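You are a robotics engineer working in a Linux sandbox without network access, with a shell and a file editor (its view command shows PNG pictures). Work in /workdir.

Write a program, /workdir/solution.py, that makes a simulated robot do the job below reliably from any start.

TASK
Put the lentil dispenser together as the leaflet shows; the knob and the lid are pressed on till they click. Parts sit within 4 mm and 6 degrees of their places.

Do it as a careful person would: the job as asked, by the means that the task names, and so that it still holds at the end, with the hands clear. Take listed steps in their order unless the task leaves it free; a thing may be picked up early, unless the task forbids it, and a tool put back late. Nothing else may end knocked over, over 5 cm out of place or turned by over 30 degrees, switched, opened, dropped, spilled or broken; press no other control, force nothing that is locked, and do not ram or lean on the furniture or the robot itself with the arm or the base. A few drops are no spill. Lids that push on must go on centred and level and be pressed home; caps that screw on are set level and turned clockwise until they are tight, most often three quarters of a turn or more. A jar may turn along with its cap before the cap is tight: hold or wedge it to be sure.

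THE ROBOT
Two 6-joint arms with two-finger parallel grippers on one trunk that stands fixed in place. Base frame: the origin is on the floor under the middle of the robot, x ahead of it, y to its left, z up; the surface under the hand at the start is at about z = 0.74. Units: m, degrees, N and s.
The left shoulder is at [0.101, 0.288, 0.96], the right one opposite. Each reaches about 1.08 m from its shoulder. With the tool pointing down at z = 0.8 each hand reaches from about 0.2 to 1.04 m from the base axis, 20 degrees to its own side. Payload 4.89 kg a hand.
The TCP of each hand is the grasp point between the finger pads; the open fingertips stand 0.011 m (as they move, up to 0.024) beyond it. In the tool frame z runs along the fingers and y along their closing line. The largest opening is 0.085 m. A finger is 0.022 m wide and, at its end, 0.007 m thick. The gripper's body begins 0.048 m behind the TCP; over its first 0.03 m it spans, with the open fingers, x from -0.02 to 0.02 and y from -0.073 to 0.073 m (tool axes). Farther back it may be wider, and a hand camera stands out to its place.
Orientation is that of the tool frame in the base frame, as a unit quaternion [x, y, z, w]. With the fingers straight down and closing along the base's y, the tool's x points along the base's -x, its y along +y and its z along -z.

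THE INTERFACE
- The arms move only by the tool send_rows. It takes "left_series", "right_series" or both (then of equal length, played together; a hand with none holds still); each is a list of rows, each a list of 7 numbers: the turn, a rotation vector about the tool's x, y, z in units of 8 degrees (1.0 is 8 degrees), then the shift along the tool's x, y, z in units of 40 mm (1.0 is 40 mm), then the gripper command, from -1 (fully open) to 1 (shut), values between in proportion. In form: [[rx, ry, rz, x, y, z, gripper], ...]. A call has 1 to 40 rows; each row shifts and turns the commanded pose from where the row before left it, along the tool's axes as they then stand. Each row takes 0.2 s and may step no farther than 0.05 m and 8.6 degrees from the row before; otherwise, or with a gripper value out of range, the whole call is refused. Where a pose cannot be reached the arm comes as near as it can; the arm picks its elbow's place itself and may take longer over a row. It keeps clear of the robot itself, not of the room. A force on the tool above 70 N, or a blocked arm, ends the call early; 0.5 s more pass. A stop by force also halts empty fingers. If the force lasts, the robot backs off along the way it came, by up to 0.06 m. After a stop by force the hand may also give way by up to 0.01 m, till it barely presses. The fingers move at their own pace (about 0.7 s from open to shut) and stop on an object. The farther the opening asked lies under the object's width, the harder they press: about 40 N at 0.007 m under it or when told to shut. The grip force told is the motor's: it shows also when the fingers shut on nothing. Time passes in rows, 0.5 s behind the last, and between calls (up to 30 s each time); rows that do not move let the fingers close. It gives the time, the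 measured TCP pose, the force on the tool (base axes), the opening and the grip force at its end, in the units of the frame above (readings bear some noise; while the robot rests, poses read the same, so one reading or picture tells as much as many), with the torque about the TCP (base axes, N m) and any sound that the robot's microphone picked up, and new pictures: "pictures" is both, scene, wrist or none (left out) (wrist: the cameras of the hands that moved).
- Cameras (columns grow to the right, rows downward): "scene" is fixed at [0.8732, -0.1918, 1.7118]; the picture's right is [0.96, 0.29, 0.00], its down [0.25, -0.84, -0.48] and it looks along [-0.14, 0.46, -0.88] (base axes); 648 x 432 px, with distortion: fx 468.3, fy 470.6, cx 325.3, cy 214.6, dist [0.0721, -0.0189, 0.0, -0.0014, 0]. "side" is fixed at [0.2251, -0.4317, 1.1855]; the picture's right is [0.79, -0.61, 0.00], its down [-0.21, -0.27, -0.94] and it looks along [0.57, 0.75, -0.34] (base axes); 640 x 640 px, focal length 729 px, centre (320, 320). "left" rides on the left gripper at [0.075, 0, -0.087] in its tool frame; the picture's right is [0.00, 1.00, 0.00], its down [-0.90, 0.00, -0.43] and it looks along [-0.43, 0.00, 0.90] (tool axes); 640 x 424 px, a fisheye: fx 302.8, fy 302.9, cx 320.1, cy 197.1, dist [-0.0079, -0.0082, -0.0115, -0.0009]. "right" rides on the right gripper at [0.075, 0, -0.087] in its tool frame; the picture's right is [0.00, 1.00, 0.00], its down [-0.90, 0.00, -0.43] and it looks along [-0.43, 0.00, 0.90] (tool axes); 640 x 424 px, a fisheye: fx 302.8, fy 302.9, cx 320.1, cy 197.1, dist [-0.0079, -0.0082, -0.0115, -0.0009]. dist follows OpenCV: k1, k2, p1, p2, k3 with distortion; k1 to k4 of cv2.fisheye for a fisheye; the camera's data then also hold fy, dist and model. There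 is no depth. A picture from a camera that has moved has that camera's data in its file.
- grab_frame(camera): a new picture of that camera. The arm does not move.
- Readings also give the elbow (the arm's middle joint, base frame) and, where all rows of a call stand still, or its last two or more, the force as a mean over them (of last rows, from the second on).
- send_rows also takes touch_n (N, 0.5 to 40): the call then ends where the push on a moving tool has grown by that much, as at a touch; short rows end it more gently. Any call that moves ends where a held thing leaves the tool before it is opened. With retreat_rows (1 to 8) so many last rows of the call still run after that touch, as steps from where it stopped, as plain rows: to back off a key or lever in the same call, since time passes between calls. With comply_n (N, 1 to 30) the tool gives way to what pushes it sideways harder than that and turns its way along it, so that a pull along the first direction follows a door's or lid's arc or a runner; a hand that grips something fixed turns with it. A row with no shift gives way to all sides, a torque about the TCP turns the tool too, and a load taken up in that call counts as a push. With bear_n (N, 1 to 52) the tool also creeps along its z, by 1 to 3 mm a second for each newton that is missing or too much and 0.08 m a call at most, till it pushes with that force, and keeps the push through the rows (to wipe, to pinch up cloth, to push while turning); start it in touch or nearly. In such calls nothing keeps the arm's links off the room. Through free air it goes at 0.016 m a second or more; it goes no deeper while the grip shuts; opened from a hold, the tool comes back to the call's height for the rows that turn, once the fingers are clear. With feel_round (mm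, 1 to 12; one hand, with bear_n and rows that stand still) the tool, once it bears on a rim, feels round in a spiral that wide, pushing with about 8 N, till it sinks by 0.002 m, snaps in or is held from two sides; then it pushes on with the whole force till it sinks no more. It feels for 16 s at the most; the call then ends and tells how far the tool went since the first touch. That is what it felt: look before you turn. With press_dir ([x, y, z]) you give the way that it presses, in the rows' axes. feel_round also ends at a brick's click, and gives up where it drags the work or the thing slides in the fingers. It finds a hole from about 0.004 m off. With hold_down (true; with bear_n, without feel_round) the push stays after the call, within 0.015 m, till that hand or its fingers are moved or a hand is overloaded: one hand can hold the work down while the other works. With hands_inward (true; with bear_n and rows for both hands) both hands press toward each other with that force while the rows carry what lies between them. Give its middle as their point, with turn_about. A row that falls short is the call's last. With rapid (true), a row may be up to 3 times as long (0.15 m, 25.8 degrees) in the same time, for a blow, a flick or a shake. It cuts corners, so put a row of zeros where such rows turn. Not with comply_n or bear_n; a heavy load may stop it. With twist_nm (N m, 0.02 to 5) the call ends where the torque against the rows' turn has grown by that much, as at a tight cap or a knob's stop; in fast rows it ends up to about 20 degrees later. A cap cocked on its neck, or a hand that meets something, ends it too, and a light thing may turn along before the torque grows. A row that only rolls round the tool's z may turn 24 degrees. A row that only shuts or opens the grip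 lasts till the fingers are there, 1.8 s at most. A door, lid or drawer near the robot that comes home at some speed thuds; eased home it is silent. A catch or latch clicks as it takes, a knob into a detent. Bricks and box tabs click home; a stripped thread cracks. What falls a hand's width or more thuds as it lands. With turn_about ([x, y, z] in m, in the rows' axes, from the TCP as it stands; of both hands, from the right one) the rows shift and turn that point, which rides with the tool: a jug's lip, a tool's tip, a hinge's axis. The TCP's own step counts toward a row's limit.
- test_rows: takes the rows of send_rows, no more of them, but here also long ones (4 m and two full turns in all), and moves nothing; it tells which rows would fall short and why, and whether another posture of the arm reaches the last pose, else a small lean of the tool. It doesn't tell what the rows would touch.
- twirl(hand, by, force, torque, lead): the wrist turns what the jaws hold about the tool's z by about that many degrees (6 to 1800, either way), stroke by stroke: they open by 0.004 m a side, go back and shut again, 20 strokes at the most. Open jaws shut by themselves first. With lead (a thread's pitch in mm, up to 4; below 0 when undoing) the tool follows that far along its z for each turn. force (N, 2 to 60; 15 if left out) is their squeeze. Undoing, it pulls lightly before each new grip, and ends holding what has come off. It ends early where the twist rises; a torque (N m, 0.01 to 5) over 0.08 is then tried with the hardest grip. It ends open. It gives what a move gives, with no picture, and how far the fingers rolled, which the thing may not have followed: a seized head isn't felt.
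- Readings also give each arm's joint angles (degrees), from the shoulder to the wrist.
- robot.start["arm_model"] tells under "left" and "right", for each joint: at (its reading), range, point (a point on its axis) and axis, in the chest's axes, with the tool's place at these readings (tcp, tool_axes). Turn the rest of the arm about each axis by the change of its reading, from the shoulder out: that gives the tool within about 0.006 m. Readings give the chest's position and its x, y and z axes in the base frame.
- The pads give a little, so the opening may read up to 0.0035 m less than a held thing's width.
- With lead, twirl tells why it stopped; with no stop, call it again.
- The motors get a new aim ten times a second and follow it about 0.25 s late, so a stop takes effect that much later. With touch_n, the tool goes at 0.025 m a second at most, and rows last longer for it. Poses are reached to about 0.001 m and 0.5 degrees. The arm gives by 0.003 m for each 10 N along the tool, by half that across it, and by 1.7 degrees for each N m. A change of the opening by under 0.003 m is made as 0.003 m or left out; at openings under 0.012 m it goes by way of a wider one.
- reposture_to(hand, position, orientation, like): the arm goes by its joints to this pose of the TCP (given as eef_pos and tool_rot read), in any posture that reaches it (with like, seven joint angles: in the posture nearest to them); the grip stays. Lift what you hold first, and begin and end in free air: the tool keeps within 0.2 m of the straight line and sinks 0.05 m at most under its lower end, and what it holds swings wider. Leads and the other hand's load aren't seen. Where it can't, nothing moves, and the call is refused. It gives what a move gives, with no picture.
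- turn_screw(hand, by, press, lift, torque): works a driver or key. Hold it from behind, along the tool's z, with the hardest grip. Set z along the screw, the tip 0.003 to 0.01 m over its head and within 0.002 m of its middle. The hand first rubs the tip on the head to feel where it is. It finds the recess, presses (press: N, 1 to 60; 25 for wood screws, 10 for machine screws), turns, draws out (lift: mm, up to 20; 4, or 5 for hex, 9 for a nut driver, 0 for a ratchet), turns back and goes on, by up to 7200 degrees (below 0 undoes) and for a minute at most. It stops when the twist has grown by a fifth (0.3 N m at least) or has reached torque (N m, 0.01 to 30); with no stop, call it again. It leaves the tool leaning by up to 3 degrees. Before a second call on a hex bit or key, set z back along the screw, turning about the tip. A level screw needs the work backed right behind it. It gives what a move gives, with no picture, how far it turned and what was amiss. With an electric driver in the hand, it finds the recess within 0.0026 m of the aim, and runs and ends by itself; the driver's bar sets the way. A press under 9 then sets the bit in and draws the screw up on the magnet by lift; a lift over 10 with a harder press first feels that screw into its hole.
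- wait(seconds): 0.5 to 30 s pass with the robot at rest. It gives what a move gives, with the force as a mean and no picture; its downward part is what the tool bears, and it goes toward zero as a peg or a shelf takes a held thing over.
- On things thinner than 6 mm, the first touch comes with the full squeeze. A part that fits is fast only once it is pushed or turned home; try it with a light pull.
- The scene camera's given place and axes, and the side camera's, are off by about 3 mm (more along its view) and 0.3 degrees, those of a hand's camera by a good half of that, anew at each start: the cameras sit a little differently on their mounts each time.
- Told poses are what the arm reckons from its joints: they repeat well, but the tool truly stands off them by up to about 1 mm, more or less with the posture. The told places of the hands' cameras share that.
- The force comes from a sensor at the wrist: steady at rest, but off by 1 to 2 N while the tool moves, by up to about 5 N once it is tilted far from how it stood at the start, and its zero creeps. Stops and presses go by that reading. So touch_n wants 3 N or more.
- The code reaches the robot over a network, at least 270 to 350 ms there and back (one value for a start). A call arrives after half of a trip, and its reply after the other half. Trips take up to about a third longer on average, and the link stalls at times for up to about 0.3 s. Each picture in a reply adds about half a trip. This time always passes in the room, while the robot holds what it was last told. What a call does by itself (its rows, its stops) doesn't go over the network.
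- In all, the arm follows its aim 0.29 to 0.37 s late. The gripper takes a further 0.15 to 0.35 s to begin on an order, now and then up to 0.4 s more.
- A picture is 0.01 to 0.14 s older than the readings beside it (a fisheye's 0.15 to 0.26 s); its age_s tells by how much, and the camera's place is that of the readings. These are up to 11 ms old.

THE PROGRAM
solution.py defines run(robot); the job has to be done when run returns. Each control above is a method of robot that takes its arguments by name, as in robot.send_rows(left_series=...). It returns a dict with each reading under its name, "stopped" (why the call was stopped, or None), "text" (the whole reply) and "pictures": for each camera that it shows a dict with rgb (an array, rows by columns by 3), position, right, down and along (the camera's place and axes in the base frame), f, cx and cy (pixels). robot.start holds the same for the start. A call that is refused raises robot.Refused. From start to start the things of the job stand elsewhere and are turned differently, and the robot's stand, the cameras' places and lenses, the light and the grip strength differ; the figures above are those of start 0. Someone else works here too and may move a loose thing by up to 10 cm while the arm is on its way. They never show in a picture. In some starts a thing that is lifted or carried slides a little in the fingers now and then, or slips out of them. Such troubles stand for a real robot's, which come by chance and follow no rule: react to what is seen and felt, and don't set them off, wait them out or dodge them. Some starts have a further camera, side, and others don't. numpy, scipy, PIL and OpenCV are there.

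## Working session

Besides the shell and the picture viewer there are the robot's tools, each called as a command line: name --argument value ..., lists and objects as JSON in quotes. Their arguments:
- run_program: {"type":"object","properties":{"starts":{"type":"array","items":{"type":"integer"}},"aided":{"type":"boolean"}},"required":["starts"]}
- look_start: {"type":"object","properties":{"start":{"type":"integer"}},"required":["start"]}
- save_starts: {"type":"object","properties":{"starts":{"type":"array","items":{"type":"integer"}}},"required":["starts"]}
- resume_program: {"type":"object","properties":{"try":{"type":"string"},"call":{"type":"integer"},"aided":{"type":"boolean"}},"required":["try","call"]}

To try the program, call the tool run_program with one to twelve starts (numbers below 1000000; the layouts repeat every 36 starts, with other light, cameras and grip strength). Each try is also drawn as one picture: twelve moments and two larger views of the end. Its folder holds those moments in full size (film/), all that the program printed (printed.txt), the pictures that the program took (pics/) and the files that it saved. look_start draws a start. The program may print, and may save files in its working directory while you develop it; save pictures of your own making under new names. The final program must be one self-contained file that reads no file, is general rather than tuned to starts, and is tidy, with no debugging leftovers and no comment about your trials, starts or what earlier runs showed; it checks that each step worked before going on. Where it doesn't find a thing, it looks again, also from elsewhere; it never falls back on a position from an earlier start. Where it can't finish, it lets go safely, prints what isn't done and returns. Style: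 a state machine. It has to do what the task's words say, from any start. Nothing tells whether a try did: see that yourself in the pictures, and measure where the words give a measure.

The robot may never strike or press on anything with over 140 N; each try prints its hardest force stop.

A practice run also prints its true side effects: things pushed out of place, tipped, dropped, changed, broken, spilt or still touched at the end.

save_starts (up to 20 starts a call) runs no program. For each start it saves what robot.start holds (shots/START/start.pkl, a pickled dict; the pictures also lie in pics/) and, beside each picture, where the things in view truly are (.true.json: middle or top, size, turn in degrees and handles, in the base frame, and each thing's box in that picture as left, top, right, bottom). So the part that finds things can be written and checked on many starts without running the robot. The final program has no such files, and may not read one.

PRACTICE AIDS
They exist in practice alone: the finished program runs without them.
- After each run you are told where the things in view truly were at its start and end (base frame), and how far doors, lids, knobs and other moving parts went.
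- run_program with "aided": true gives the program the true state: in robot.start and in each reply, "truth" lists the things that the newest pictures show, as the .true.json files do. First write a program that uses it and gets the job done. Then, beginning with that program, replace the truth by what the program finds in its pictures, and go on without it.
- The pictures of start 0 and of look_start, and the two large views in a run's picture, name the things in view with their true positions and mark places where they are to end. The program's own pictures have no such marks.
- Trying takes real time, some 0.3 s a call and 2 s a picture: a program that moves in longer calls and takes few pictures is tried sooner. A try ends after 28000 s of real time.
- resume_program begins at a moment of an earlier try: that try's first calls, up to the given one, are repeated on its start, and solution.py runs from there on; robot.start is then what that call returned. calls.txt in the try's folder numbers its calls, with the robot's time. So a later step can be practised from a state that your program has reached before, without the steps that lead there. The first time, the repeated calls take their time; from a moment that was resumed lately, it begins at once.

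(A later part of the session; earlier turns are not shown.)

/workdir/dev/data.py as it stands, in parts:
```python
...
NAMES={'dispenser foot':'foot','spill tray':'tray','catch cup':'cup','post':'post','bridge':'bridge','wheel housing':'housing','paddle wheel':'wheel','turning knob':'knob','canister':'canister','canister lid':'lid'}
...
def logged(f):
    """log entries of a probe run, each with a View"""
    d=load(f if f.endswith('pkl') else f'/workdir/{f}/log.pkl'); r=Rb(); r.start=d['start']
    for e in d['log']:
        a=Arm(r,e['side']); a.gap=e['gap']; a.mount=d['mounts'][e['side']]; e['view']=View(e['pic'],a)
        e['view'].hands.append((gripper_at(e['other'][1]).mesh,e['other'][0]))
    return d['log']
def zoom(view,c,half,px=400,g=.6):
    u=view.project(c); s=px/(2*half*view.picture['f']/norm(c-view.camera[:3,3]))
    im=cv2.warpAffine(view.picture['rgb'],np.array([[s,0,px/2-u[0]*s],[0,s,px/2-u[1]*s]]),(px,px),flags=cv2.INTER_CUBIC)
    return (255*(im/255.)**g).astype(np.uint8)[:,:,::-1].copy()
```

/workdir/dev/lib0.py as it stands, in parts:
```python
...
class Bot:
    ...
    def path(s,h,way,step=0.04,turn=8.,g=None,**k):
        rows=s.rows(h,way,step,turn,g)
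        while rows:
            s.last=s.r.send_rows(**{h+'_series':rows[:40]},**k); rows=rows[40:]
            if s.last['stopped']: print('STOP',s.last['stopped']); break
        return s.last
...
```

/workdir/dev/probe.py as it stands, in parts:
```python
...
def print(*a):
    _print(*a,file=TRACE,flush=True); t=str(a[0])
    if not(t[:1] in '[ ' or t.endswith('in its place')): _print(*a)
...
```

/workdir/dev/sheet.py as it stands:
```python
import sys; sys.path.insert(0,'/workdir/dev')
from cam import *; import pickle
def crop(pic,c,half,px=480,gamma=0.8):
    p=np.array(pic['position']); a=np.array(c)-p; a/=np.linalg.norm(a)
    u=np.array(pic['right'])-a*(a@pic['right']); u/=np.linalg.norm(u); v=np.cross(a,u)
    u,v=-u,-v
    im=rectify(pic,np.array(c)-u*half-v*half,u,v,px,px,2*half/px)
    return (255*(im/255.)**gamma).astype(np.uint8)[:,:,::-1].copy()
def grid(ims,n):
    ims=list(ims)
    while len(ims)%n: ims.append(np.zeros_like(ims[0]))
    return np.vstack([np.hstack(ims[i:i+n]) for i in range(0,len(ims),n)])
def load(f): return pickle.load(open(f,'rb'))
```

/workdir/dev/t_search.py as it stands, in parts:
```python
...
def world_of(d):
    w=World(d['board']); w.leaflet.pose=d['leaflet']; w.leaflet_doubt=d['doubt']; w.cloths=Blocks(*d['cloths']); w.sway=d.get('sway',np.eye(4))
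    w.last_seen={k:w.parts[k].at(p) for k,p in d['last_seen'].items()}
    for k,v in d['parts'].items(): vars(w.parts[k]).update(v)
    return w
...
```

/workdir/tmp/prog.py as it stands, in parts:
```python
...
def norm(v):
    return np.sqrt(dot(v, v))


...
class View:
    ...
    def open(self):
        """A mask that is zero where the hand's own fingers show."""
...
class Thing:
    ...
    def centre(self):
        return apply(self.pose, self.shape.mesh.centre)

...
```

View /workdir/runs/038_start156/film.png

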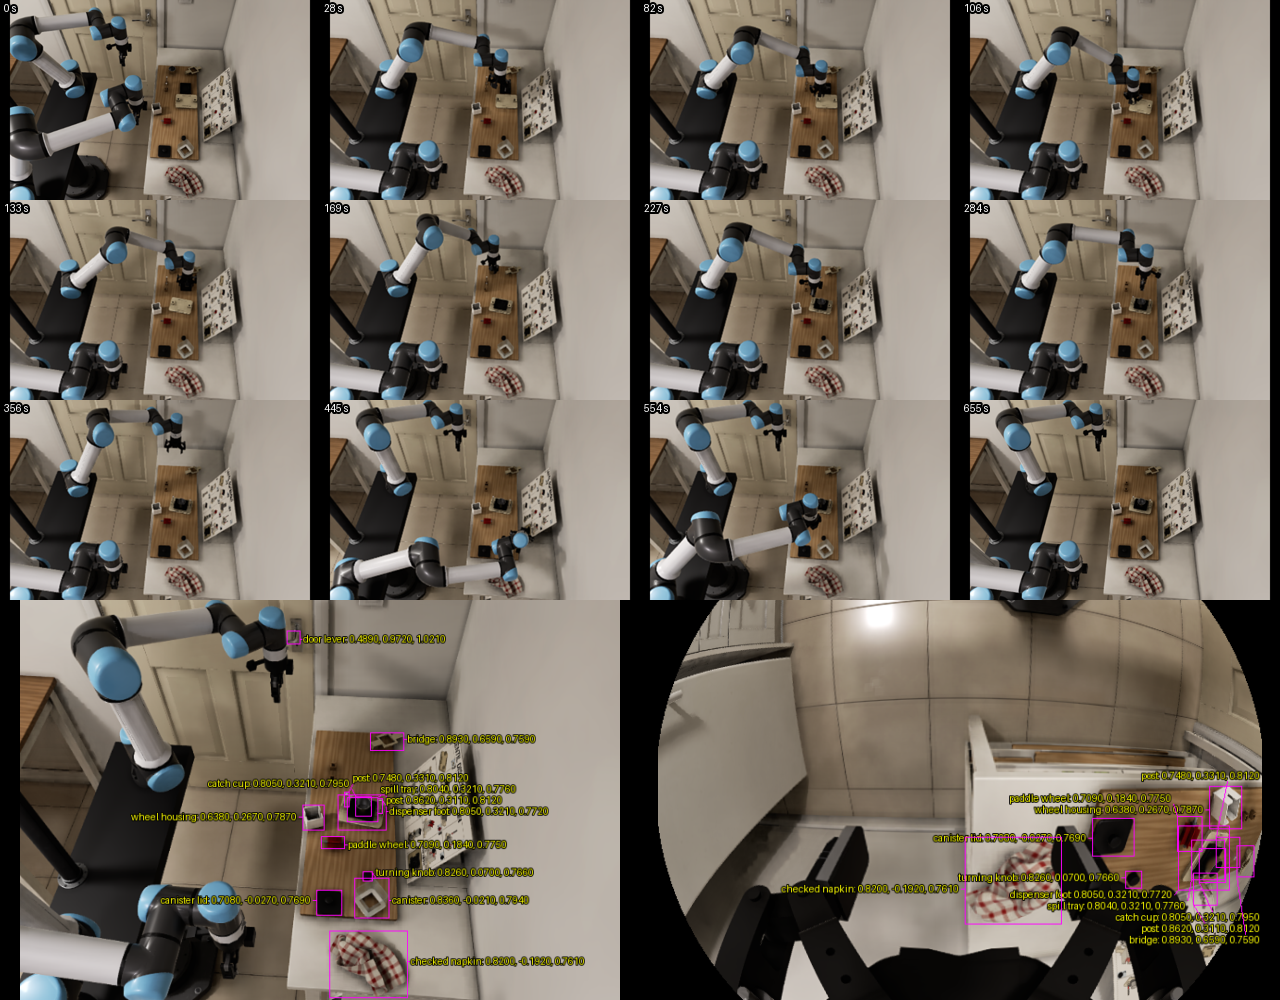

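```bash
cd /workdir; python3 - <<'E'
import json,glob
for s in range(36):
    T={}
    for f in glob.glob(f'shots/{s}/pics/*.true.json'):
        for t in json.load(open(f))['things']: T[t['name']]=t
    b=T.get('dispenser board',{}).get('centre')
    o=[(n,t['centre'],t.get('size'),t.get('yaw'),t.get('handles')) for n,t in T.items() if not any(k in n for k in('dispenser','tray','cup','post','bridge','wheel','canister','knob','napkin'))]
    print(s,b,T.get('dispenser board',{}).get('yaw'),o)
E
python3 - <<'E'
import sys; sys.path[:0]=['/workdir/dev']
from data import *
d=load('/workdir/runs/038_start156/log.pkl')
print(d['start']['arm_model']['left'])
for e in d['log']:
    for t in e['truth']:
        if 'door' in t['name']: print(e['n'],t); break
E
```

```text
0 [0.774, 0.32, 0.758] -90.0 []
1 [0.774, 0.32, 0.758] -90.0 []
2 None None [('door', [0.25, 0.972, 0.999], None, None, [[0.522, 0.892, 0.978]]), ('door lever', [0.539, 0.972, 1.021], None, None, [[0.508, 0.894, 1.022]])]
3 [0.774, 0.32, 0.758] -90.0 [('door lever', [0.489, 0.972, 1.021], None, None, [[0.458, 0.894, 1.022]])]
4 None None []
5 None None []
6 [0.824, 0.32, 0.758] -90.0 []
7 None None []
8 None None [('door', [0.3, 0.972, 0.999], None, None, [[0.572, 0.892, 0.978]]), ('door lever', [0.589, 0.972, 1.021], None, None, [[0.558, 0.894, 1.022]])]
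9 None None []
10 [0.774, 0.32, 0.758] -90.0 []
11 [0.774, 0.32, 0.758] -90.0 []
12 [0.77, 0.319, 0.758] -90.0 []
13 [0.772, 0.311, 0.758] -90.0 []
14 [0.774, 0.32, 0.758] -90.0 []
15 None None []
16 None None []
17 [0.824, 0.32, 0.758] -90.0 []
18 None None []
19 [0.774, 0.32, 0.758] -90.0 []
20 [0.774, 0.32, 0.758] -90.0 []
21 None None []
22 None None []
23 [0.774, 0.32, 0.758] -90.0 []
24 [0.774, 0.32, 0.758] -90.0 [('door lever', [0.489, 0.972, 1.021], None, None, [[0.458, 0.894, 1.022]])]
25 [0.819, 0.311, 0.758] -90.0 []
26 None None [('door', [0.2, 0.972, 0.999], None, None, [[0.472, 0.892, 0.978]]), ('door lever', [0.489, 0.972, 1.021], None, None, [[0.458, 0.894, 1.022]])]
27 [0.774, 0.32, 0.758] -90.0 []
28 None None []
29 [0.774, 0.32, 0.758] -90.0 []
30 None None []
31 None None []
32 None None []
33 [0.774, 0.32, 0.758] -90.0 []
34 None None []
35 None None []
{'at': [-23.15, -20.51, 0.0, 115.62, 95.17, 90.02, -23.14], 'range': [[-170.0, 170.0], [-95.0, 112.0], [0.0, 0.0], [2.0, 164.0], [-66.0, 273.0], [-170.0, 170.0], [-175.0, 175.0]], 'point': [[0.06, 0.42, 0.0], [0.1143, 0.2931, 0.0], [0.1143, 0.2931, 0.0], [-0.0742, 0.355, 0.398], [0.2848, 0.5085, 0.3632], [0.3347, 0.3917, 0.3632], [0.4268, 0.4311, 0.2633]], 'axis': [[0.0, 0.0, -1.0], [-0.3931, 0.9195, 0.0], [0.0, 0.0, 0.0], [-0.3931, 0.9195, 0.0], [0.3931, -0.9195, 0.0], [0.9195, 0.3931, 0.0012], [-0.0009, -0.0008, 1.0]], 'slides': [False, False, False, False, False, False, False], 'tcp': [0.4269, 0.4312, 0.1213], 'tool_axes': [[-1.0, -0.0001, -0.0009], [-0.0001, 1.0, 0.0008], [0.0009, 0.0008, -1.0]]}
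3 {'name': 'door lever', 'centre': [0.489, 0.972, 1.021], 'handles': [[0.458, 0.894, 1.022]], 'moves': 'turns', 'axis': [0.0, -1.0, 0.0], 'pivot': [0.528, 0.952, 1.02], 'now': -0.0, 'shut_open': [0.0, 40.0]}
5 {'name': 'door lever', 'centre': [0.489, 0.972, 1.021], 'handles': [[0.458, 0.894, 1.022]], 'moves': 'turns', 'axis': [0.0, -1.0, 0.0], 'pivot': [0.528, 0.952, 1.02], 'now': -0.0, 'shut_open': [0.0, 40.0]}
7 {'name': 'door lever', 'centre': [0.489, 0.972, 1.021], 'handles': [[0.458, 0.894, 1.022]], 'moves': 'turns', 'axis': [0.0, -1.0, 0.0], 'pivot': [0.528, 0.952, 1.02], 'now': -0.0, 'shut_open': [0.0, 40.0]}
74 {'name': 'door lever', 'centre': [0.489, 0.972, 1.021], 'handles': [[0.458, 0.894, 1.022]], 'moves': 'turns', 'axis': [0.0, -1.0, 0.0], 'pivot': [0.528, 0.952, 1.02], 'now': -0.0, 'shut_open': [0.0, 40.0]}
159 {'name': 'door lever', 'centre': [0.489, 0.972, 1.021], 'handles': [[0.458, 0.894, 1.022]], 'moves': 'turns', 'axis': [0.0, -1.0, 0.0], 'pivot': [0.528, 0.952, 1.02], 'now': -0.0, 'shut_open': [0.0, 40.0]}
161 {'name': 'door lever', 'centre': [0.489, 0.972, 1.021], 'handles': [[0.458, 0.894, 1.022]], 'moves': 'turns', 'axis': [0.0, -1.0, 0.0], 'pivot': [0.528, 0.952, 1.02], 'now': -0.0, 'shut_open': [0.0, 40.0]}
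163 {'name': 'door lever', 'centre': [0.489, 0.972, 1.021], 'handles': [[0.458, 0.894, 1.022]], 'moves': 'turns', 'axis': [0.0, -1.0, 0.0], 'pivot': [0.528, 0.952, 1.02], 'now': -0.0, 'shut_open': [0.0, 40.0]}
172 {'name': 'door lever', 'centre': [0.489, 0.972, 1.021], 'handles': [[0.458, 0.894, 1.022]], 'moves': 'turns', 'axis': [0.0, -1.0, 0.0], 'pivot': [0.528, 0.952, 1.02], 'now': -0.0, 'shut_open': [0.0, 40.0]}
174 {'name': 'door lever', 'centre': [0.489, 0.972, 1.021], 'handles': [[0.458, 0.894, 1.022]], 'moves': 'turns', 'axis': [0.0, -1.0, 0.0], 'pivot': [0.528, 0.952, 1.02], 'now': -0.0, 'shut_open': [0.0, 40.0]}
176 {'name': 'door lever', 'centre': [0.489, 0.972, 1.021], 'handles': [[0.458, 0.894, 1.022]], 'moves': 'turns', 'axis': [0.0, -1.0, 0.0], 'pivot': [0.528, 0.952, 1.02], 'now': -0.0, 'shut_open': [0.0, 40.0]}
182 {'name': 'door lever', 'centre': [0.489, 0.972, 1.017], 'handles': [[0.459, 0.894, 1.015]], 'moves': 'turns', 'axis': [0.0, -1.0, 0.0], 'pivot': [0.528, 0.952, 1.02], 'now': 5.9, 'shut_open': [0.0, 40.0]}
188 {'name': 'door lever', 'centre': [0.489, 0.972, 1.021], 'handles': [[0.458, 0.894, 1.022]], 'moves': 'turns', 'axis': [0.0, -1.0, 0.0], 'pivot': [0.528, 0.952, 1.02], 'now': -0.0, 'shut_open': [0.0, 40.0]}
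191 {'name': 'door lever', 'centre': [0.489, 0.972, 1.021], 'handles': [[0.458, 0.894, 1.022]], 'moves': 'turns', 'axis': [0.0, -1.0, 0.0], 'pivot': [0.528, 0.952, 1.02], 'now': -0.0, 'shut_open': [0.0, 40.0]}
193 {'name': 'door lever', 'centre': [0.489, 0.972, 1.021], 'handles': [[0.458, 0.894, 1.022]], 'moves': 'turns', 'axis': [0.0, -1.0, 0.0], 'pivot': [0.528, 0.952, 1.02], 'now': -0.0, 'shut_open': [0.0, 40.0]}
195 {'name': 'door lever', 'centre': [0.489, 0.972, 1.021], 'handles': [[0.458, 0.894, 1.022]], 'moves': 'turns', 'axis': [0.0, -1.0, 0.0], 'pivot': [0.528, 0.952, 1.02], 'now': -0.0, 'shut_open': [0.0, 40.0]}
206 {'name': 'door lever', 'centre': [0.489, 0.972, 1.021], 'handles': [[0.458, 0.894, 1.022]], 'moves': 'turns', 'axis': [0.0, -1.0, 0.0], 'pivot': [0.528, 0.952, 1.02], 'now': -0.0, 'shut_open': [0.0, 40.0]}
208 {'name': 'door lever', 'centre': [0.489, 0.972, 1.021], 'handles': [[0.458, 0.894, 1.022]], 'moves': 'turns', 'axis': [0.0, -1.0, 0.0], 'pivot': [0.528, 0.952, 1.02], 'now': -0.0, 'shut_open': [0.0, 40.0]}
211 {'name': 'door lever', 'centre': [0.489, 0.972, 1.021], 'handles': [[0.458, 0.894, 1.022]], 'moves': 'turns', 'axis': [0.0, -1.0, 0.0], 'pivot': [0.528, 0.952, 1.02], 'now': -0.0, 'shut_open': [0.0, 40.0]}
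213 {'name': 'door lever', 'centre': [0.489, 0.972, 1.021], 'handles': [[0.458, 0.894, 1.022]], 'moves': 'turns', 'axis': [0.0, -1.0, 0.0], 'pivot': [0.528, 0.952, 1.02], 'now': -0.0, 'shut_open': [0.0, 40.0]}
217 {'name': 'door lever', 'centre': [0.489, 0.972, 1.021], 'handles': [[0.458, 0.894, 1.022]], 'moves': 'turns', 'axis': [0.0, -1.0, 0.0], 'pivot': [0.528, 0.952, 1.02], 'now': -0.0, 'shut_open': [0.0, 40.0]}
219 {'name': 'door lever', 'centre': [0.489, 0.972, 1.021], 'handles': [[0.458, 0.894, 1.022]], 'moves': 'turns', 'axis': [0.0, -1.0, 0.0], 'pivot': [0.528, 0.952, 1.02], 'now': -0.0, 'shut_open': [0.0, 40.0]}
221 {'name': 'door lever', 'centre': [0.489, 0.972, 1.021], 'handles': [[0.458, 0.894, 1.022]], 'moves': 'turns', 'axis': [0.0, -1.0, 0.0], 'pivot': [0.528, 0.952, 1.02], 'now': -0.0, 'shut_open': [0.0, 40.0]}
230 {'name': 'door lever', 'centre': [0.489, 0.972, 1.021], 'handles': [[0.458, 0.894, 1.022]], 'moves': 'turns', 'axis': [0.0, -1.0, 0.0], 'pivot': [0.528, 0.952, 1.02], 'now': -0.0, 'shut_open': [0.0, 40.0]}
232 {'name': 'door lever', 'centre': [0.489, 0.972, 1.021], 'handles': [[0.458, 0.894, 1.022]], 'moves': 'turns', 'axis': [0.0, -1.0, 0.0], 'pivot': [0.528, 0.952, 1.02], 'now': -0.0, 'shut_open': [0.0, 40.0]}
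234 {'name': 'door lever', 'centre': [0.489, 0.972, 1.021], 'handles': [[0.458, 0.894, 1.022]], 'moves': 'turns', 'axis': [0.0, -1.0, 0.0], 'pivot': [0.528, 0.952, 1.02], 'now': -0.0, 'shut_open': [0.0, 40.0]}
237 {'name': 'door lever', 'centre': [0.489, 0.972, 1.021], 'handles': [[0.458, 0.894, 1.022]], 'moves': 'turns', 'axis': [0.0, -1.0, 0.0], 'pivot': [0.528, 0.952, 1.02], 'now': -0.0, 'shut_open': [0.0, 40.0]}
239 {'name': 'door lever', 'centre': [0.489, 0.972, 1.021], 'handles': [[0.458, 0.894, 1.022]], 'moves': 'turns', 'axis': [0.0, -1.0, 0.0], 'pivot': [0.528, 0.952, 1.02], 'now': -0.0, 'shut_open': [0.0, 40.0]}
241 {'name': 'door lever', 'centre': [0.489, 0.972, 1.021], 'handles': [[0.458, 0.894, 1.022]], 'moves': 'turns', 'axis': [0.0, -1.0, 0.0], 'pivot': [0.528, 0.952, 1.02], 'now': -0.0, 'shut_open': [0.0, 40.0]}
252 {'name': 'door lever', 'centre': [0.489, 0.972, 1.021], 'handles': [[0.458, 0.894, 1.022]], 'moves': 'turns', 'axis': [0.0, -1.0, 0.0], 'pivot': [0.528, 0.952, 1.02], 'now': -0.0, 'shut_open': [0.0, 40.0]}
254 {'name': 'door lever', 'centre': [0.489, 0.972, 1.021], 'handles': [[0.458, 0.894, 1.022]], 'moves': 'turns', 'axis': [0.0, -1.0, 0.0], 'pivot': [0.528, 0.952, 1.02], 'now': -0.0, 'shut_open': [0.0, 40.0]}
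261 {'name': 'door lever', 'centre': [0.489, 0.972, 1.021], 'handles': [[0.458, 0.894, 1.022]], 'moves': 'turns', 'axis': [0.0, -1.0, 0.0], 'pivot': [0.528, 0.952, 1.02], 'now': -0.0, 'shut_open': [0.0, 40.0]}
263 {'name': 'door lever', 'centre': [0.489, 0.972, 1.021], 'handles': [[0.458, 0.894, 1.022]], 'moves': 'turns', 'axis': [0.0, -1.0, 0.0], 'pivot': [0.528, 0.952, 1.02], 'now': -0.0, 'shut_open': [0.0, 40.0]}
265 {'name': 'door lever', 'centre': [0.489, 0.972, 1.021], 'handles': [[0.458, 0.894, 1.022]], 'moves': 'turns', 'axis': [0.0, -1.0, 0.0], 'pivot': [0.528, 0.952, 1.02], 'now': -0.0, 'shut_open': [0.0, 40.0]}
274 {'name': 'door lever', 'centre': [0.489, 0.972, 1.021], 'handles': [[0.458, 0.894, 1.022]], 'moves': 'turns', 'axis': [0.0, -1.0, 0.0], 'pivot': [0.528, 0.952, 1.02], 'now': -0.0, 'shut_open': [0.0, 40.0]}
276 {'name': 'door lever', 'centre': [0.489, 0.972, 1.021], 'handles': [[0.458, 0.894, 1.022]], 'moves': 'turns', 'axis': [0.0, -1.0, 0.0], 'pivot': [0.528, 0.952, 1.02], 'now': -0.0, 'shut_open': [0.0, 40.0]}
278 {'name': 'door lever', 'centre': [0.489, 0.972, 1.021], 'handles': [[0.458, 0.894, 1.022]], 'moves': 'turns', 'axis': [0.0, -1.0, 0.0], 'pivot': [0.528, 0.952, 1.02], 'now': -0.0, 'shut_open': [0.0, 40.0]}
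280 {'name': 'door lever', 'centre': [0.489, 0.972, 1.021], 'handles': [[0.458, 0.894, 1.022]], 'moves': 'turns', 'axis': [0.0, -1.0, 0.0], 'pivot': [0.528, 0.952, 1.02], 'now': -0.0, 'shut_open': [0.0, 40.0]}
285 {'name': 'door lever', 'centre': [0.489, 0.972, 1.021], 'handles': [[0.458, 0.894, 1.022]], 'moves': 'turns', 'axis': [0.0, -1.0, 0.0], 'pivot': [0.528, 0.952, 1.02], 'now': -0.0, 'shut_open': [0.0, 40.0]}
290 {'name': 'door lever', 'centre': [0.489, 0.972, 1.021], 'handles': [[0.458, 0.894, 1.022]], 'moves': 'turns', 'axis': [0.0, -1.0, 0.0], 'pivot': [0.528, 0.952, 1.02], 'now': -0.0, 'shut_open': [0.0, 40.0]}
295 {'name': 'door lever', 'centre': [0.489, 0.972, 1.021], 'handles': [[0.458, 0.894, 1.022]], 'moves': 'turns', 'axis': [0.0, -1.0, 0.0], 'pivot': [0.528, 0.952, 1.02], 'now': -0.0, 'shut_open': [0.0, 40.0]}
300 {'name': 'door lever', 'centre': [0.489, 0.972, 1.021], 'handles': [[0.458, 0.894, 1.022]], 'moves': 'turns', 'axis': [0.0, -1.0, 0.0], 'pivot': [0.528, 0.952, 1.02], 'now': -0.0, 'shut_open': [0.0, 40.0]}
305 {'name': 'door lever', 'centre': [0.489, 0.972, 1.021], 'handles': [[0.458, 0.894, 1.022]], 'moves': 'turns', 'axis': [0.0, -1.0, 0.0], 'pivot': [0.528, 0.952, 1.02], 'now': -0.0, 'shut_open': [0.0, 40.0]}
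310 {'name': 'door lever', 'centre': [0.489, 0.972, 1.021], 'handles': [[0.458, 0.894, 1.022]], 'moves': 'turns', 'axis': [0.0, -1.0, 0.0], 'pivot': [0.528, 0.952, 1.02], 'now': -0.0, 'shut_open': [0.0, 40.0]}
315 {'name': 'door lever', 'centre': [0.489, 0.972, 1.021], 'handles': [[0.458, 0.894, 1.022]], 'moves': 'turns', 'axis': [0.0, -1.0, 0.0], 'pivot': [0.528, 0.952, 1.02], 'now': -0.0, 'shut_open': [0.0, 40.0]}
```

```bash
cd /workdir; cat tmp/t5.py tmp/t17.py; for s in 151 154 155 156; do echo == $s; grep -v "hardest\|left_eef\|^   call\|press " runs/038_start$s/trace.txt | grep -n -i -B3 -A6 "left the fingers\|closed further" | cut -c1-200 | head -24; done
```

```text
import sys; sys.path[:0]=['/workdir/dev']
from data import *
L=logged('runs/'+sys.argv[1]); ims=[]
for e in L:
    if e['n'] in map(int,sys.argv[2:]):
        print(e['n'],e['state'],e['gap']); im=(255*(e['pic']['rgb']/255.)**.7).astype(np.uint8)[:,:,::-1].copy(); ims.append(cv2.resize(im,None,fx=.75,fy=.75,interpolation=cv2.INTER_AREA))
while len(ims)%3: ims.append(0*ims[0])
cv2.imwrite('tmp/v.png',np.vstack([np.hstack(ims[i:i+3]) for i in range(0,len(ims),3)]))
import sys; sys.path[:0]=['/workdir/dev']
from t_search import *
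i=0
for f in sorted(glob.glob('/workdir/runs/03[3-9]*/log.pkl')):
    if 'inspect' not in open(f.replace('log.pkl','trace.txt')).read(): continue
    i+=1
    if i%2!=int(sys.argv[1]): continue
    S=load(f)['snaps']; L=logged(f); A={}
    for e in L: e['view'].arm=A.setdefault(e['side'],e['view'].arm)
    for a,b in zip(S,S[1:]):
        E=[e for e in L if a['n']<e['n']<=b['n']]
        if a['state']!='inspect' or not E: continue
        W=world_of(b); V=[e['view'] for e in E]; T=E[0]['truth']
        for p in W.missing():
            if p.name=='foot' or not W.parts[SEATS[p.name].carrier].seated: continue
            if p.name=='knob': continue
            seat=W.seat(p); d=min([norm(p.at(seat).centre-t['centre']) for t in T if NAMES.get(t['name'])==p.name.split()[-1]],default=9)
            W.look_at_seat(p,V); print(f.split('/')[3],a['n'],p.name,'true off %.0f'%(d*1e3),p.seated,p.doubtful,p.pose is not None and error(p,T),flush=True)
== 151
34-[156 t308] approach 67 brid[-0.3  0.5  2.3] y-114 t8
35-[164 t324] grasp 71 brid[-0.3  0.6  1.1] y-114 t8 gap63.2 w1.5
36-DROP bridge from [775. 327. 870.]
37:carry: the part left the fingers
38-[176 t352] inspect 17 46 45 34 35 7 19 22 36 
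39-[182 t369] search missing [] doubt ['first post', 'second post', 'bridge'] 0.56 cpu6
40-[186 t384] confirm missing ['first post'] doubt ['second post', 'bridge'] 0.13
41-[190 t393] confirm missing ['first post'] doubt ['bridge'] 0.46
42-[194 t402] confirm missing ['first post', 'bridge'] doubt [] 0.20
43-[200 t417] search missing ['bridge'] doubt ['first post'] 0.00 cpu7
== 154
2-[20 t41] survey missing [] doubt [] 0.58 cpu22
3-[20 t41] choose foot left final=True lean 0/0 open 46 c0.1
4-[22 t72] approach 73 foot[ 1.7 -1.5 -0.1] y164 t0
5:grasp: the part left the fingers
6-[31 t88] grasp 74 foot[ 1.8 -1.   0.4] y164 t0 gap0.0 w0.0
7-[41 t110] search missing [] doubt [] 0.70
8-[41 t110] choose foot left final=True lean 0/0 open 46 c0.1
9-[43 t114] approach 73 foot[ 1.5 -1.3 -0.2] y164 t0
10-[53 t132] grasp 74 foot[ 1.6 -0.8  0.3] y164 t0 gap22.1 w14.0
11-[55 t134] aim 66 66 57 48 29 66 63 foot[ 1.8 -0.8  0.5] y154 t1 slip[-0.8 -0.1  0.9 -0.7  0.2  0.2]
--
13-[68 t156] choose tray left final=True lean 0/0 open 85 c1.7
14-[70 t160] approach 91 tray[ 1.9 -0.8  0.2] y-100 t0
15-[80 t179] grasp 82 tray[ 1.8 -0.8  0.6] y-100 t0 gap80.0 w0.4
16:carry: the part left the fingers
17-[89 t199] inspect 68 27 29 30 26 
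18-[95 t219] search missing [] doubt [] 0.65
19-[95 t219] choose tray left final=True lean 0/0 open 85 c1.7
20-[97 t223] approach 74 tray[ 1.9 -0.2  0.2] y-121 t0
21-[107 t242] grasp 61 tray[ 1.9 -0.2  0.6] y-121 t0 gap80.0 w1.1
22-[109 t247] aim 78 78 78 35 10 78 78 79 tray[ 1.9 -0.8  0.3] y154 t0 foot[ 1.7 -0.5  0.2] y154 t0 slip[-0.5 -0.   0.1  0.3  0.2 -0.1]
--
50-[217 t447] approach 65 hous[ 1.5 -1.4  0.8] y-99 t0
51-[224 t462] grasp 71 hous[ 1.4 -1.1  1.1] y-99 t0 gap55.9 w1.5
== 155
22-[97 t198] approach 65 firs[0.3 0.  0.1] y-90 t0
23-[107 t214] grasp 57 firs[ 0.5 -0.2  0.3] y-90 t0 gap9.9 w1.0
24-DROP first post from [746. 313. 804.]
25:carry: the part left the fingers
26-[119 t236] inspect 62 70 61 55 41 33 28 firs[ 0.6  0.3 -2.4] y-95 t0
27-[119 t236] choose second post left final=True lean 0/0 open 34 c0.0
28-[121 t245] approach 66 seco[ 0.2 -0.2 -0. ] y-90 t0
29-[131 t262] grasp 67 seco[0.5 0.  0.2] y-90 t0 gap9.9 w0.9
30-[138 t273] aim 60 60 61 58 59 61 61 72 61 58 62 62 52 66 65 74 seco[ 0.4  0.5 -0.9] y-95 t0 foot[ 1.4 -0.2 -0.9] y175 t0 slip[0.2 0.  0.9 0.1 0.3 0. ]
31-the second post is in its place
--
46-[198 t388] approach 61 whee[ 0.7  0.2 -0.6] y-90 t90
47-[205 t402] grasp 80 whee[ 0.8 -0.3 -0.7] y-90 t90 gap75.7 w1.5
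48-DROP wheel from [804. 301. 948.]
49:carry: the part left the fingers
50-[217 t427] inspect 30 40 42 38 52 55 57 49 53 whee[ 0.1  0.9 -0.5] y-6 t90 cpu9
51-[217 t427] choose knob right final=True lean 30/60 open 52 c0.2
52-[220 t448] approach 77 knob[-1.7  1.4 -0.2] y-116 t0
53-[228 t462] grasp 74 knob[-1.4  1.1 -0.2] y-116 t0 gap28.1 w0.0
54-[236 t480] hold_housing 40 knob[ -2.4   1.1 -29.2] y-117 t0
55-[240 t490] aim 57 50 49 51 46 58 60 52 2 2 61 52 4 61 46 59 46 50 53 49 knob[-1.7  3.7  0.1] y175 t90 hous[-2.4  0.3 -0.2] y-5 t0 slip[ 1.2 -0.   2.1  0.   0.  -0. ] cpu8
--
59-[270 t547] approach 87 cani[0.1 0.4 0.2] y-134 t0
60-[277 t561] grasp 72 cani[0.4 0.1 0.3] y-134 t0 gap75.9 w1.2
== 156
28-[127 t247] approach 66 seco[0.6 0.2 0.1] y-90 t0
29-[134 t260] grasp 67 seco[0.9 0.2 0.4] y-90 t0 gap10.0 w0.8
30-DROP second post from [863. 312. 817.]
31:carry: the part left the fingers
32-[146 t284] inspect 59 53 71 64 37 40 41 42 
33-[152 t303] search missing [] doubt ['second post'] 0.22
34-[156 t314] confirm missing ['second post'] doubt [] 0.06
35-[176 t356] search missing [] doubt ['second post'] 0.01
36-[188 t379] confirm missing ['second post'] doubt [] 0.01
37-[208 t422] search missing [] doubt ['second post'] 0.30
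```

```bash
cd /workdir; sed -n '/^class Fit/,/^class Chart/p' src/d_vision.py
```

```text
class Fit:
    """The motion that pulls some things, as one body, onto the edges that some views show.

    slop is how far they may be off, along and about the axes of frame; others are the things that may hide them.
    """

    def __init__(self, things, slop, views, others=(), frame=None):
        self.things, self.slop, self.views, self.others = [copy(thing) for thing in things], slop, views, others
        self.frame = pose(things[0].centre) if frame is None else frame
        self.twist = np.zeros(6)
        self.retrace()

    @property
    def motion(self):
        return twisted(self.frame, self.twist) @ inverse(self.frame)

    @property
    def pose(self):
        return self.motion @ self.things[0].pose

    def retrace(self):
        self.traces = [trace for trace in starmap(self.trace, product(self.things, self.views)) if trace]

    def trace(self, thing, view):
        T, mesh, eye = self.motion @ thing.pose, thing.shape.mesh, view.camera[:3, 3]
        own_eye = apply(inverse(T), eye)
        pixel = norm(own_eye - mesh.centre) / view.picture['f']
        if not view.framed(view.project(apply(T, mesh.corners))).any():
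            return None
        points, directions = mesh.contour(own_eye, max(3 * pixel, mesh.radius / 25))
        across = np.cross(unit(points - own_eye), directions)
        world = apply(T, points)
        shown = (norm(across) > 0.3) & view.framed(view.project(world), 8)
        covers = [(other.shape.mesh, self.motion @ other.pose) for other in self.things if other is not thing]
        for cover, place in covers + [(other.shape.mesh, other.pose) for other in self.others] + view.hands:
            to_cover, to_own = apply(place, cover.centre) - eye, apply(T, mesh.centre) - eye
            apart = np.radians(angle_between(to_cover, to_own))
            if apart < 1.2 * (cover.radius / norm(to_cover) + mesh.radius / norm(to_own)):
                shown[shown] = ~cover.hides(apply(inverse(place), eye), apply(inverse(place), world[shown]))
        if shown.sum() < 12:
            return None
        points, across = points[shown], unit(across[shown])
        sides = [mesh.depth(own_eye, points + side * 1.5 * pixel * across) < 9 for side in (1, -1)]
        inward = sides[0].astype(int) - sides[1]
        trust = np.where(inward != 0, 1.0, (sides[0] & sides[1]) * (0.0 if thing.shape.tone == 'dark' else 0.4))
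        return Trace(thing, view, points, directions[shown], inward, trust)

    def measure(self, trace, radius):
        """How far off, in pixels, the nearest fitting edge lies at each point, and how plain it is.

        Also gives the points, and how many pixels each goes across its edge for a shift along x, y and z.
        """
        view, T = trace.view, self.motion @ trace.thing.pose
        points, along, camera = apply(T, trace.points), trace.directions @ T[:3, :3].T, view.camera
        across = unit(np.cross(points - camera[:3, 3], along))
        pixels, ahead, aside = view.project(np.stack([points, points + 1e-5 * along, points + 1e-5 * across]))
        tangent = unit(ahead - pixels)
        normal = tangent[:, ::-1] * (1, -1)
        gain = dot(aside - pixels, normal) / 1e-5
        normal *= np.sign(gain)[:, None]
        steps = 0.5 * np.arange(-int(2 * radius) - 3, int(2 * radius) + 4)
        comb = pixels[:, None] + steps[:, None] * normal[:, None]
        strands = [view.sample(comb + k * tangent[:, None]) for k in (-1.5, 0, 1.5)]
        profile = sum(strands) / 3
        rise = (profile[:, 4:] - profile[:, :-4])
        level = profile[:, 2:-2].mean(2) + view.floor
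        strength = norm(rise) / level
        lengthwise = norm(strands[2] - strands[0])[:, 2:-2] / level
        if trace.thing.shape.tone == 'dark':
            strength = strength * (rise.sum(2) * trace.inward[:, None] <= 0)
        before, here, after = strength[:, :-2], strength[:, 1:-1], strength[:, 2:]
        plain = np.clip((here - 0.8 * lengthwise[:, 1:-1]) / 0.16, 0, 1.5) * ((here >= before) & (here > after))
        at = np.arange(len(points)), (plain * np.exp(-1.2 * (steps[3:-3] / radius) ** 2)).argmax(1)
        peak = 0.5 * (before - after)[at] / np.minimum((before - 2 * here + after)[at], -1e-6)
        offset = steps[3:-3][at[1]] + 0.5 * np.clip(peak, -0.5, 0.5)
        return offset, np.minimum(plain[at], 1), points, across * np.abs(gain)[:, None]

    def refine(self, radii):
        """A step of weighted least squares for each radius, in pixels, within which edges are looked for."""
        for radius in radii:
            frame = twisted(self.frame, self.twist)
            matrix, pull = np.diag(self.slop ** -2), -self.twist / self.slop ** 2
            for trace in self.traces:
                offset, plain, points, gain = self.measure(trace, radius)
                weight = 0.5 * np.sqrt(plain * (0.15 + trace.trust)) / (1 + (offset / (0.3 * radius + 0.2)) ** 2)
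                rows = np.c_[gain @ frame[:3, :3], np.cross(points - frame[:3, 3], gain) @ frame[:3, :3]]
                rows = rows * weight[:, None]
                matrix, pull = matrix + rows.T @ rows, pull + rows.T @ (offset * weight)
            self.twist = self.twist + np.linalg.solve(matrix, pull)

    def attempt(self, twist, radii):
        self.twist = twist
        self.refine(radii)
        return self.score() - 0.002 * norm(self.twist / self.slop) ** 2, self.twist

    def settle(self, tries=1):
        """Refines so many guesses from within the slop, then some round the best, and goes on with the best of all."""
        results = [self.attempt(guess * self.slop, (6, 4, 3, 2.5, 2)) for guess in GUESSES[:tries]]
        best = max(results, key=lambda result: result[0])[1]
        results += [self.attempt(best + 0.5 * guess * self.slop, (4, 3, 2)) for guess in GUESSES[1:tries]]
        self.twist = max(results, key=lambda result: result[0])[1]
        self.retrace()
        self.refine((3, 2, 2, 1.5))
        return self

    def tally(self):
        """How many of the edge points in sight the pictures bear out, and how many there are."""
        found, expected = 0.0, 0.0
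        for trace in self.traces:
            offset, plain, _, _ = self.measure(trace, 2)
            found += trace.trust @ (plain * np.exp(-0.5 * (offset / 1.1) ** 4))
            expected += trace.trust.sum() * trace.thing.shape.plainness
        return found, expected

    def score(self):
        found, expected = self.tally()
        return found / (expected + 6)

    def evidence(self):
        """For comparing poses of one thing: unlike the score, it does not favour those that show few edges."""
        found, expected = self.tally()
        return found - 0.3 * expected


def aim_camera(arm, views):
    """Finds how the camera sits on its mount from the open finger pads in its pictures; tells how well that fits."""
    arm.mount, own = np.zeros(3), [copy(view) for view in views]
    for view in own:
        view.told, view.hands = CAMERA, []
    fit = Fit([Thing('pads', PADS, np.eye(4))], spread(1.8, 1.8, 3, 0.01, 0.01, 0.01), own).settle(60)
    arm.mount = -fit.twist[:3] @ CAMERA[:3, :3]
    return fit


BINS = 8                        # directions of edges
TONES = ('dark', 'red', 'pale')


def features(view, board):
    """For each pixel: how plainly a level edge of each heading runs there, how well it has each tone, and 1."""
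    image = view.image
    gx, gy = (cv2.Sobel(image, -1, *order) / 4 for order in ((1, 0), (0, 1)))
    xx, yy, xy = dot(gx, gx), dot(gy, gy), dot(gx, gy)
    slant = 0.5 * np.arctan2(2 * xy, xx - yy)[..., None]
    strength = np.sqrt(np.hypot(2 * xy, xx - yy)) / (image.mean(2) + view.floor)
    rays = view.rays(1) @ view.camera[:3, :3].T
    tangent = np.cos(slant) * np.gradient(rays, axis=0) - np.sin(slant) * np.gradient(rays, axis=1)
    plane = np.cross(rays, tangent)
    course = np.arctan2(plane[..., 0], -plane[..., 1])
    plain = np.clip((strength - 0.05) / 0.2, 0, 1)
    layers = [cv2.dilate(np.float32(plain * np.cos(course - np.pi * k / BINS) ** 12), np.ones((3, 3), np.uint8))
              for k in range(BINS)]
    layers = [cv2.GaussianBlur(layer - 0.5 * sum(layers) / BINS, (0, 0), 1.0) for layer in layers]
    rgb, valid = view.plan(board[:2, 3] - BOARD_SIZE / 2, (30, 77), 0.01, BOARD_Z)
    wood = rgb[valid > 0] if (valid > 0).sum() > 50 else image.reshape(-1, 3)
    red, green, blue = np.moveaxis(image / np.median(wood[warmth(wood) >= np.median(warmth(wood))], axis=0), -1, 0)
    tones = ((0.5 - red) / 0.2, (red - 1.6 * green) / 0.12, (blue - 1.15) / 0.3)
    return np.float32(np.dstack([*layers, *np.clip(tones, 0, 1), 1 + 0 * red]) * view.open[..., None])


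class Chart:
```

```bash
cd /workdir; cat dev/sheet2.py | head -40; python3 - <<'E'
import sys; sys.path[:0]=['/workdir/dev']
from t_search import *
rows=[]
for run,ns in (('038_start151',(176,)),('038_start156',(146,)),('038_start154',None),('038_start155',None)):
    f=f'/workdir/runs/{run}/log.pkl'; S=load(f)['snaps']; L=logged(f)
    eps=[(a,b) for a,b in zip(S,S[1:]) if a['state']=='inspect']
    a,b=eps[-1] if ns is None else [e for e in eps if e[1]['n'] in ns][0]
    E=[e for e in L if a['n']<e['n']<=b['n']]; W=world_of(b)
    print(run,[e[1]['n'] for e in eps],[k for k,v in a['parts'].items() if v['seated']],'->',[k for k,v in b['parts'].items() if v['seated']])
    print('   ',[(NAMES[t['name']],t['centre'],t['tilt']) for t in E[0]['truth'] if t['name'] in NAMES and norm(np.array(t['centre'])[:2]-W.last_seen.get('foot',W.foot).centre[:2])<.1])
    c=W.last_seen.get('foot',W.foot).centre+.04*Z
    rows+= [zoom(e['view'],c,.11,380) for e in E[:2]]
cv2.imwrite('/workdir/tmp/v.png',np.vstack([np.hstack(rows[:4]),np.hstack(rows[4:])]))
E
```

```text
"""sheet2.py RUN:N[:part] ...  -> tmp/v.png: zooms of logged looks with the fitted edges"""
import sys; sys.path[:0]=['/workdir/dev']
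from data import *
ims=[]; cache={}
for a in sys.argv[1:]:
    run,n,*name=a.split(':'); L=cache.get(run) or cache.setdefault(run,logged('runs/'+run))
    e=min(L,key=lambda e:abs(e['n']-int(n))); v=e['view']; name=name[0] if name else e['name']
    P={k:p for k,p in e['poses'].items()}; P.update({k:p for k,p in e.get('after',{}).items() if p is not None})
    things={k:Thing(k,SHAPES[k.split()[-1]],p) for k,p in P.items() if p is not None}
    sel=[things[k] for k in e['seated']] if name=='all' else [things[name]]
    f=Fit(sel,LOOSE,[v],[t for t in things.values() if t not in sel])
    c=np.mean([t.centre for t in sel],0); half=1.25*max(t.shape.mesh.radius for t in sel); px=426
    u=v.project(c); s=px/(2*half*v.picture['f']/norm(c-v.camera[:3,3]))
    im=zoom(v,c,half,px,.6)
    for tr in f.traces:
        off,plain,Pp,_=f.measure(tr,2); uv=(v.project(Pp)-u)*s+px/2
        for q,o,p,t in zip(uv,off,plain,tr.trust):
            if t>0: cv2.circle(im,(int(q[0]*8),int(q[1]*8)),9,(0,255,0) if p*np.exp(-.5*(o/1.1)**4)>.5 else (0,0,255),-1,cv2.LINE_AA,3)
    cv2.putText(im,f"{a[4:]} {e['state']} {f.score():.2f}",(3,14),0,.5,(0,255,255)); ims.append(im)
while len(ims)%3: ims.append(0*ims[0])
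cv2.imwrite('/workdir/tmp/v.png',np.vstack([np.hstack(ims[i:i+3]) for i in range(0,len(ims),3)]))
038_start151 [176] ['foot', 'tray', 'cup', 'first post', 'second post'] -> ['foot', 'tray', 'cup']
    [('foot', [0.774, 0.319, 0.772], 0), ('tray', [0.774, 0.32, 0.776], 0), ('cup', [0.774, 0.32, 0.795], 0), ('post', [0.764, 0.376, 0.812], 0), ('post', [0.784, 0.261, 0.812], 1), ('bridge', [0.775, 0.325, 0.864], 1)]
038_start156 [146] ['foot', 'tray', 'cup', 'first post'] -> ['foot', 'tray', 'cup', 'first post']
    [('foot', [0.805, 0.321, 0.772], 0), ('tray', [0.804, 0.321, 0.776], 0), ('cup', [0.805, 0.321, 0.795], 0), ('post', [0.748, 0.331, 0.812], 0), ('post', [0.862, 0.311, 0.812], 0)]
038_start154 [89, 236] ['foot', 'tray', 'cup', 'first post', 'second post', 'bridge'] -> ['foot', 'tray', 'cup']
    [('foot', [0.817, 0.33, 0.772], 0), ('tray', [0.817, 0.329, 0.776], 0), ('cup', [0.817, 0.329, 0.795], 0), ('post', [0.764, 0.354, 0.812], 3), ('post', [0.868, 0.303, 0.812], 3), ('bridge', [0.815, 0.326, 0.85], 3)]
038_start155 [119, 217, 292] ['foot', 'tray', 'cup', 'first post', 'second post', 'bridge', 'housing', 'wheel', 'knob'] -> ['foot', 'tray']
    [('foot', [0.804, 0.308, 0.772], 0), ('tray', [0.805, 0.308, 0.776], 0), ('cup', [0.805, 0.309, 0.795], 0), ('post', [0.746, 0.311, 0.812], 4), ('post', [0.862, 0.3, 0.812], 4), ('bridge', [0.804, 0.303, 0.85], 10), ('housing', [0.804, 0.297, 0.879], 10), ('wheel', [0.802, 0.288, 0.885], 100), ('canister', [0.803, 0.285, 0.939], 10), ('knob', [0.799, 0.252, 0.879], 100)]
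```

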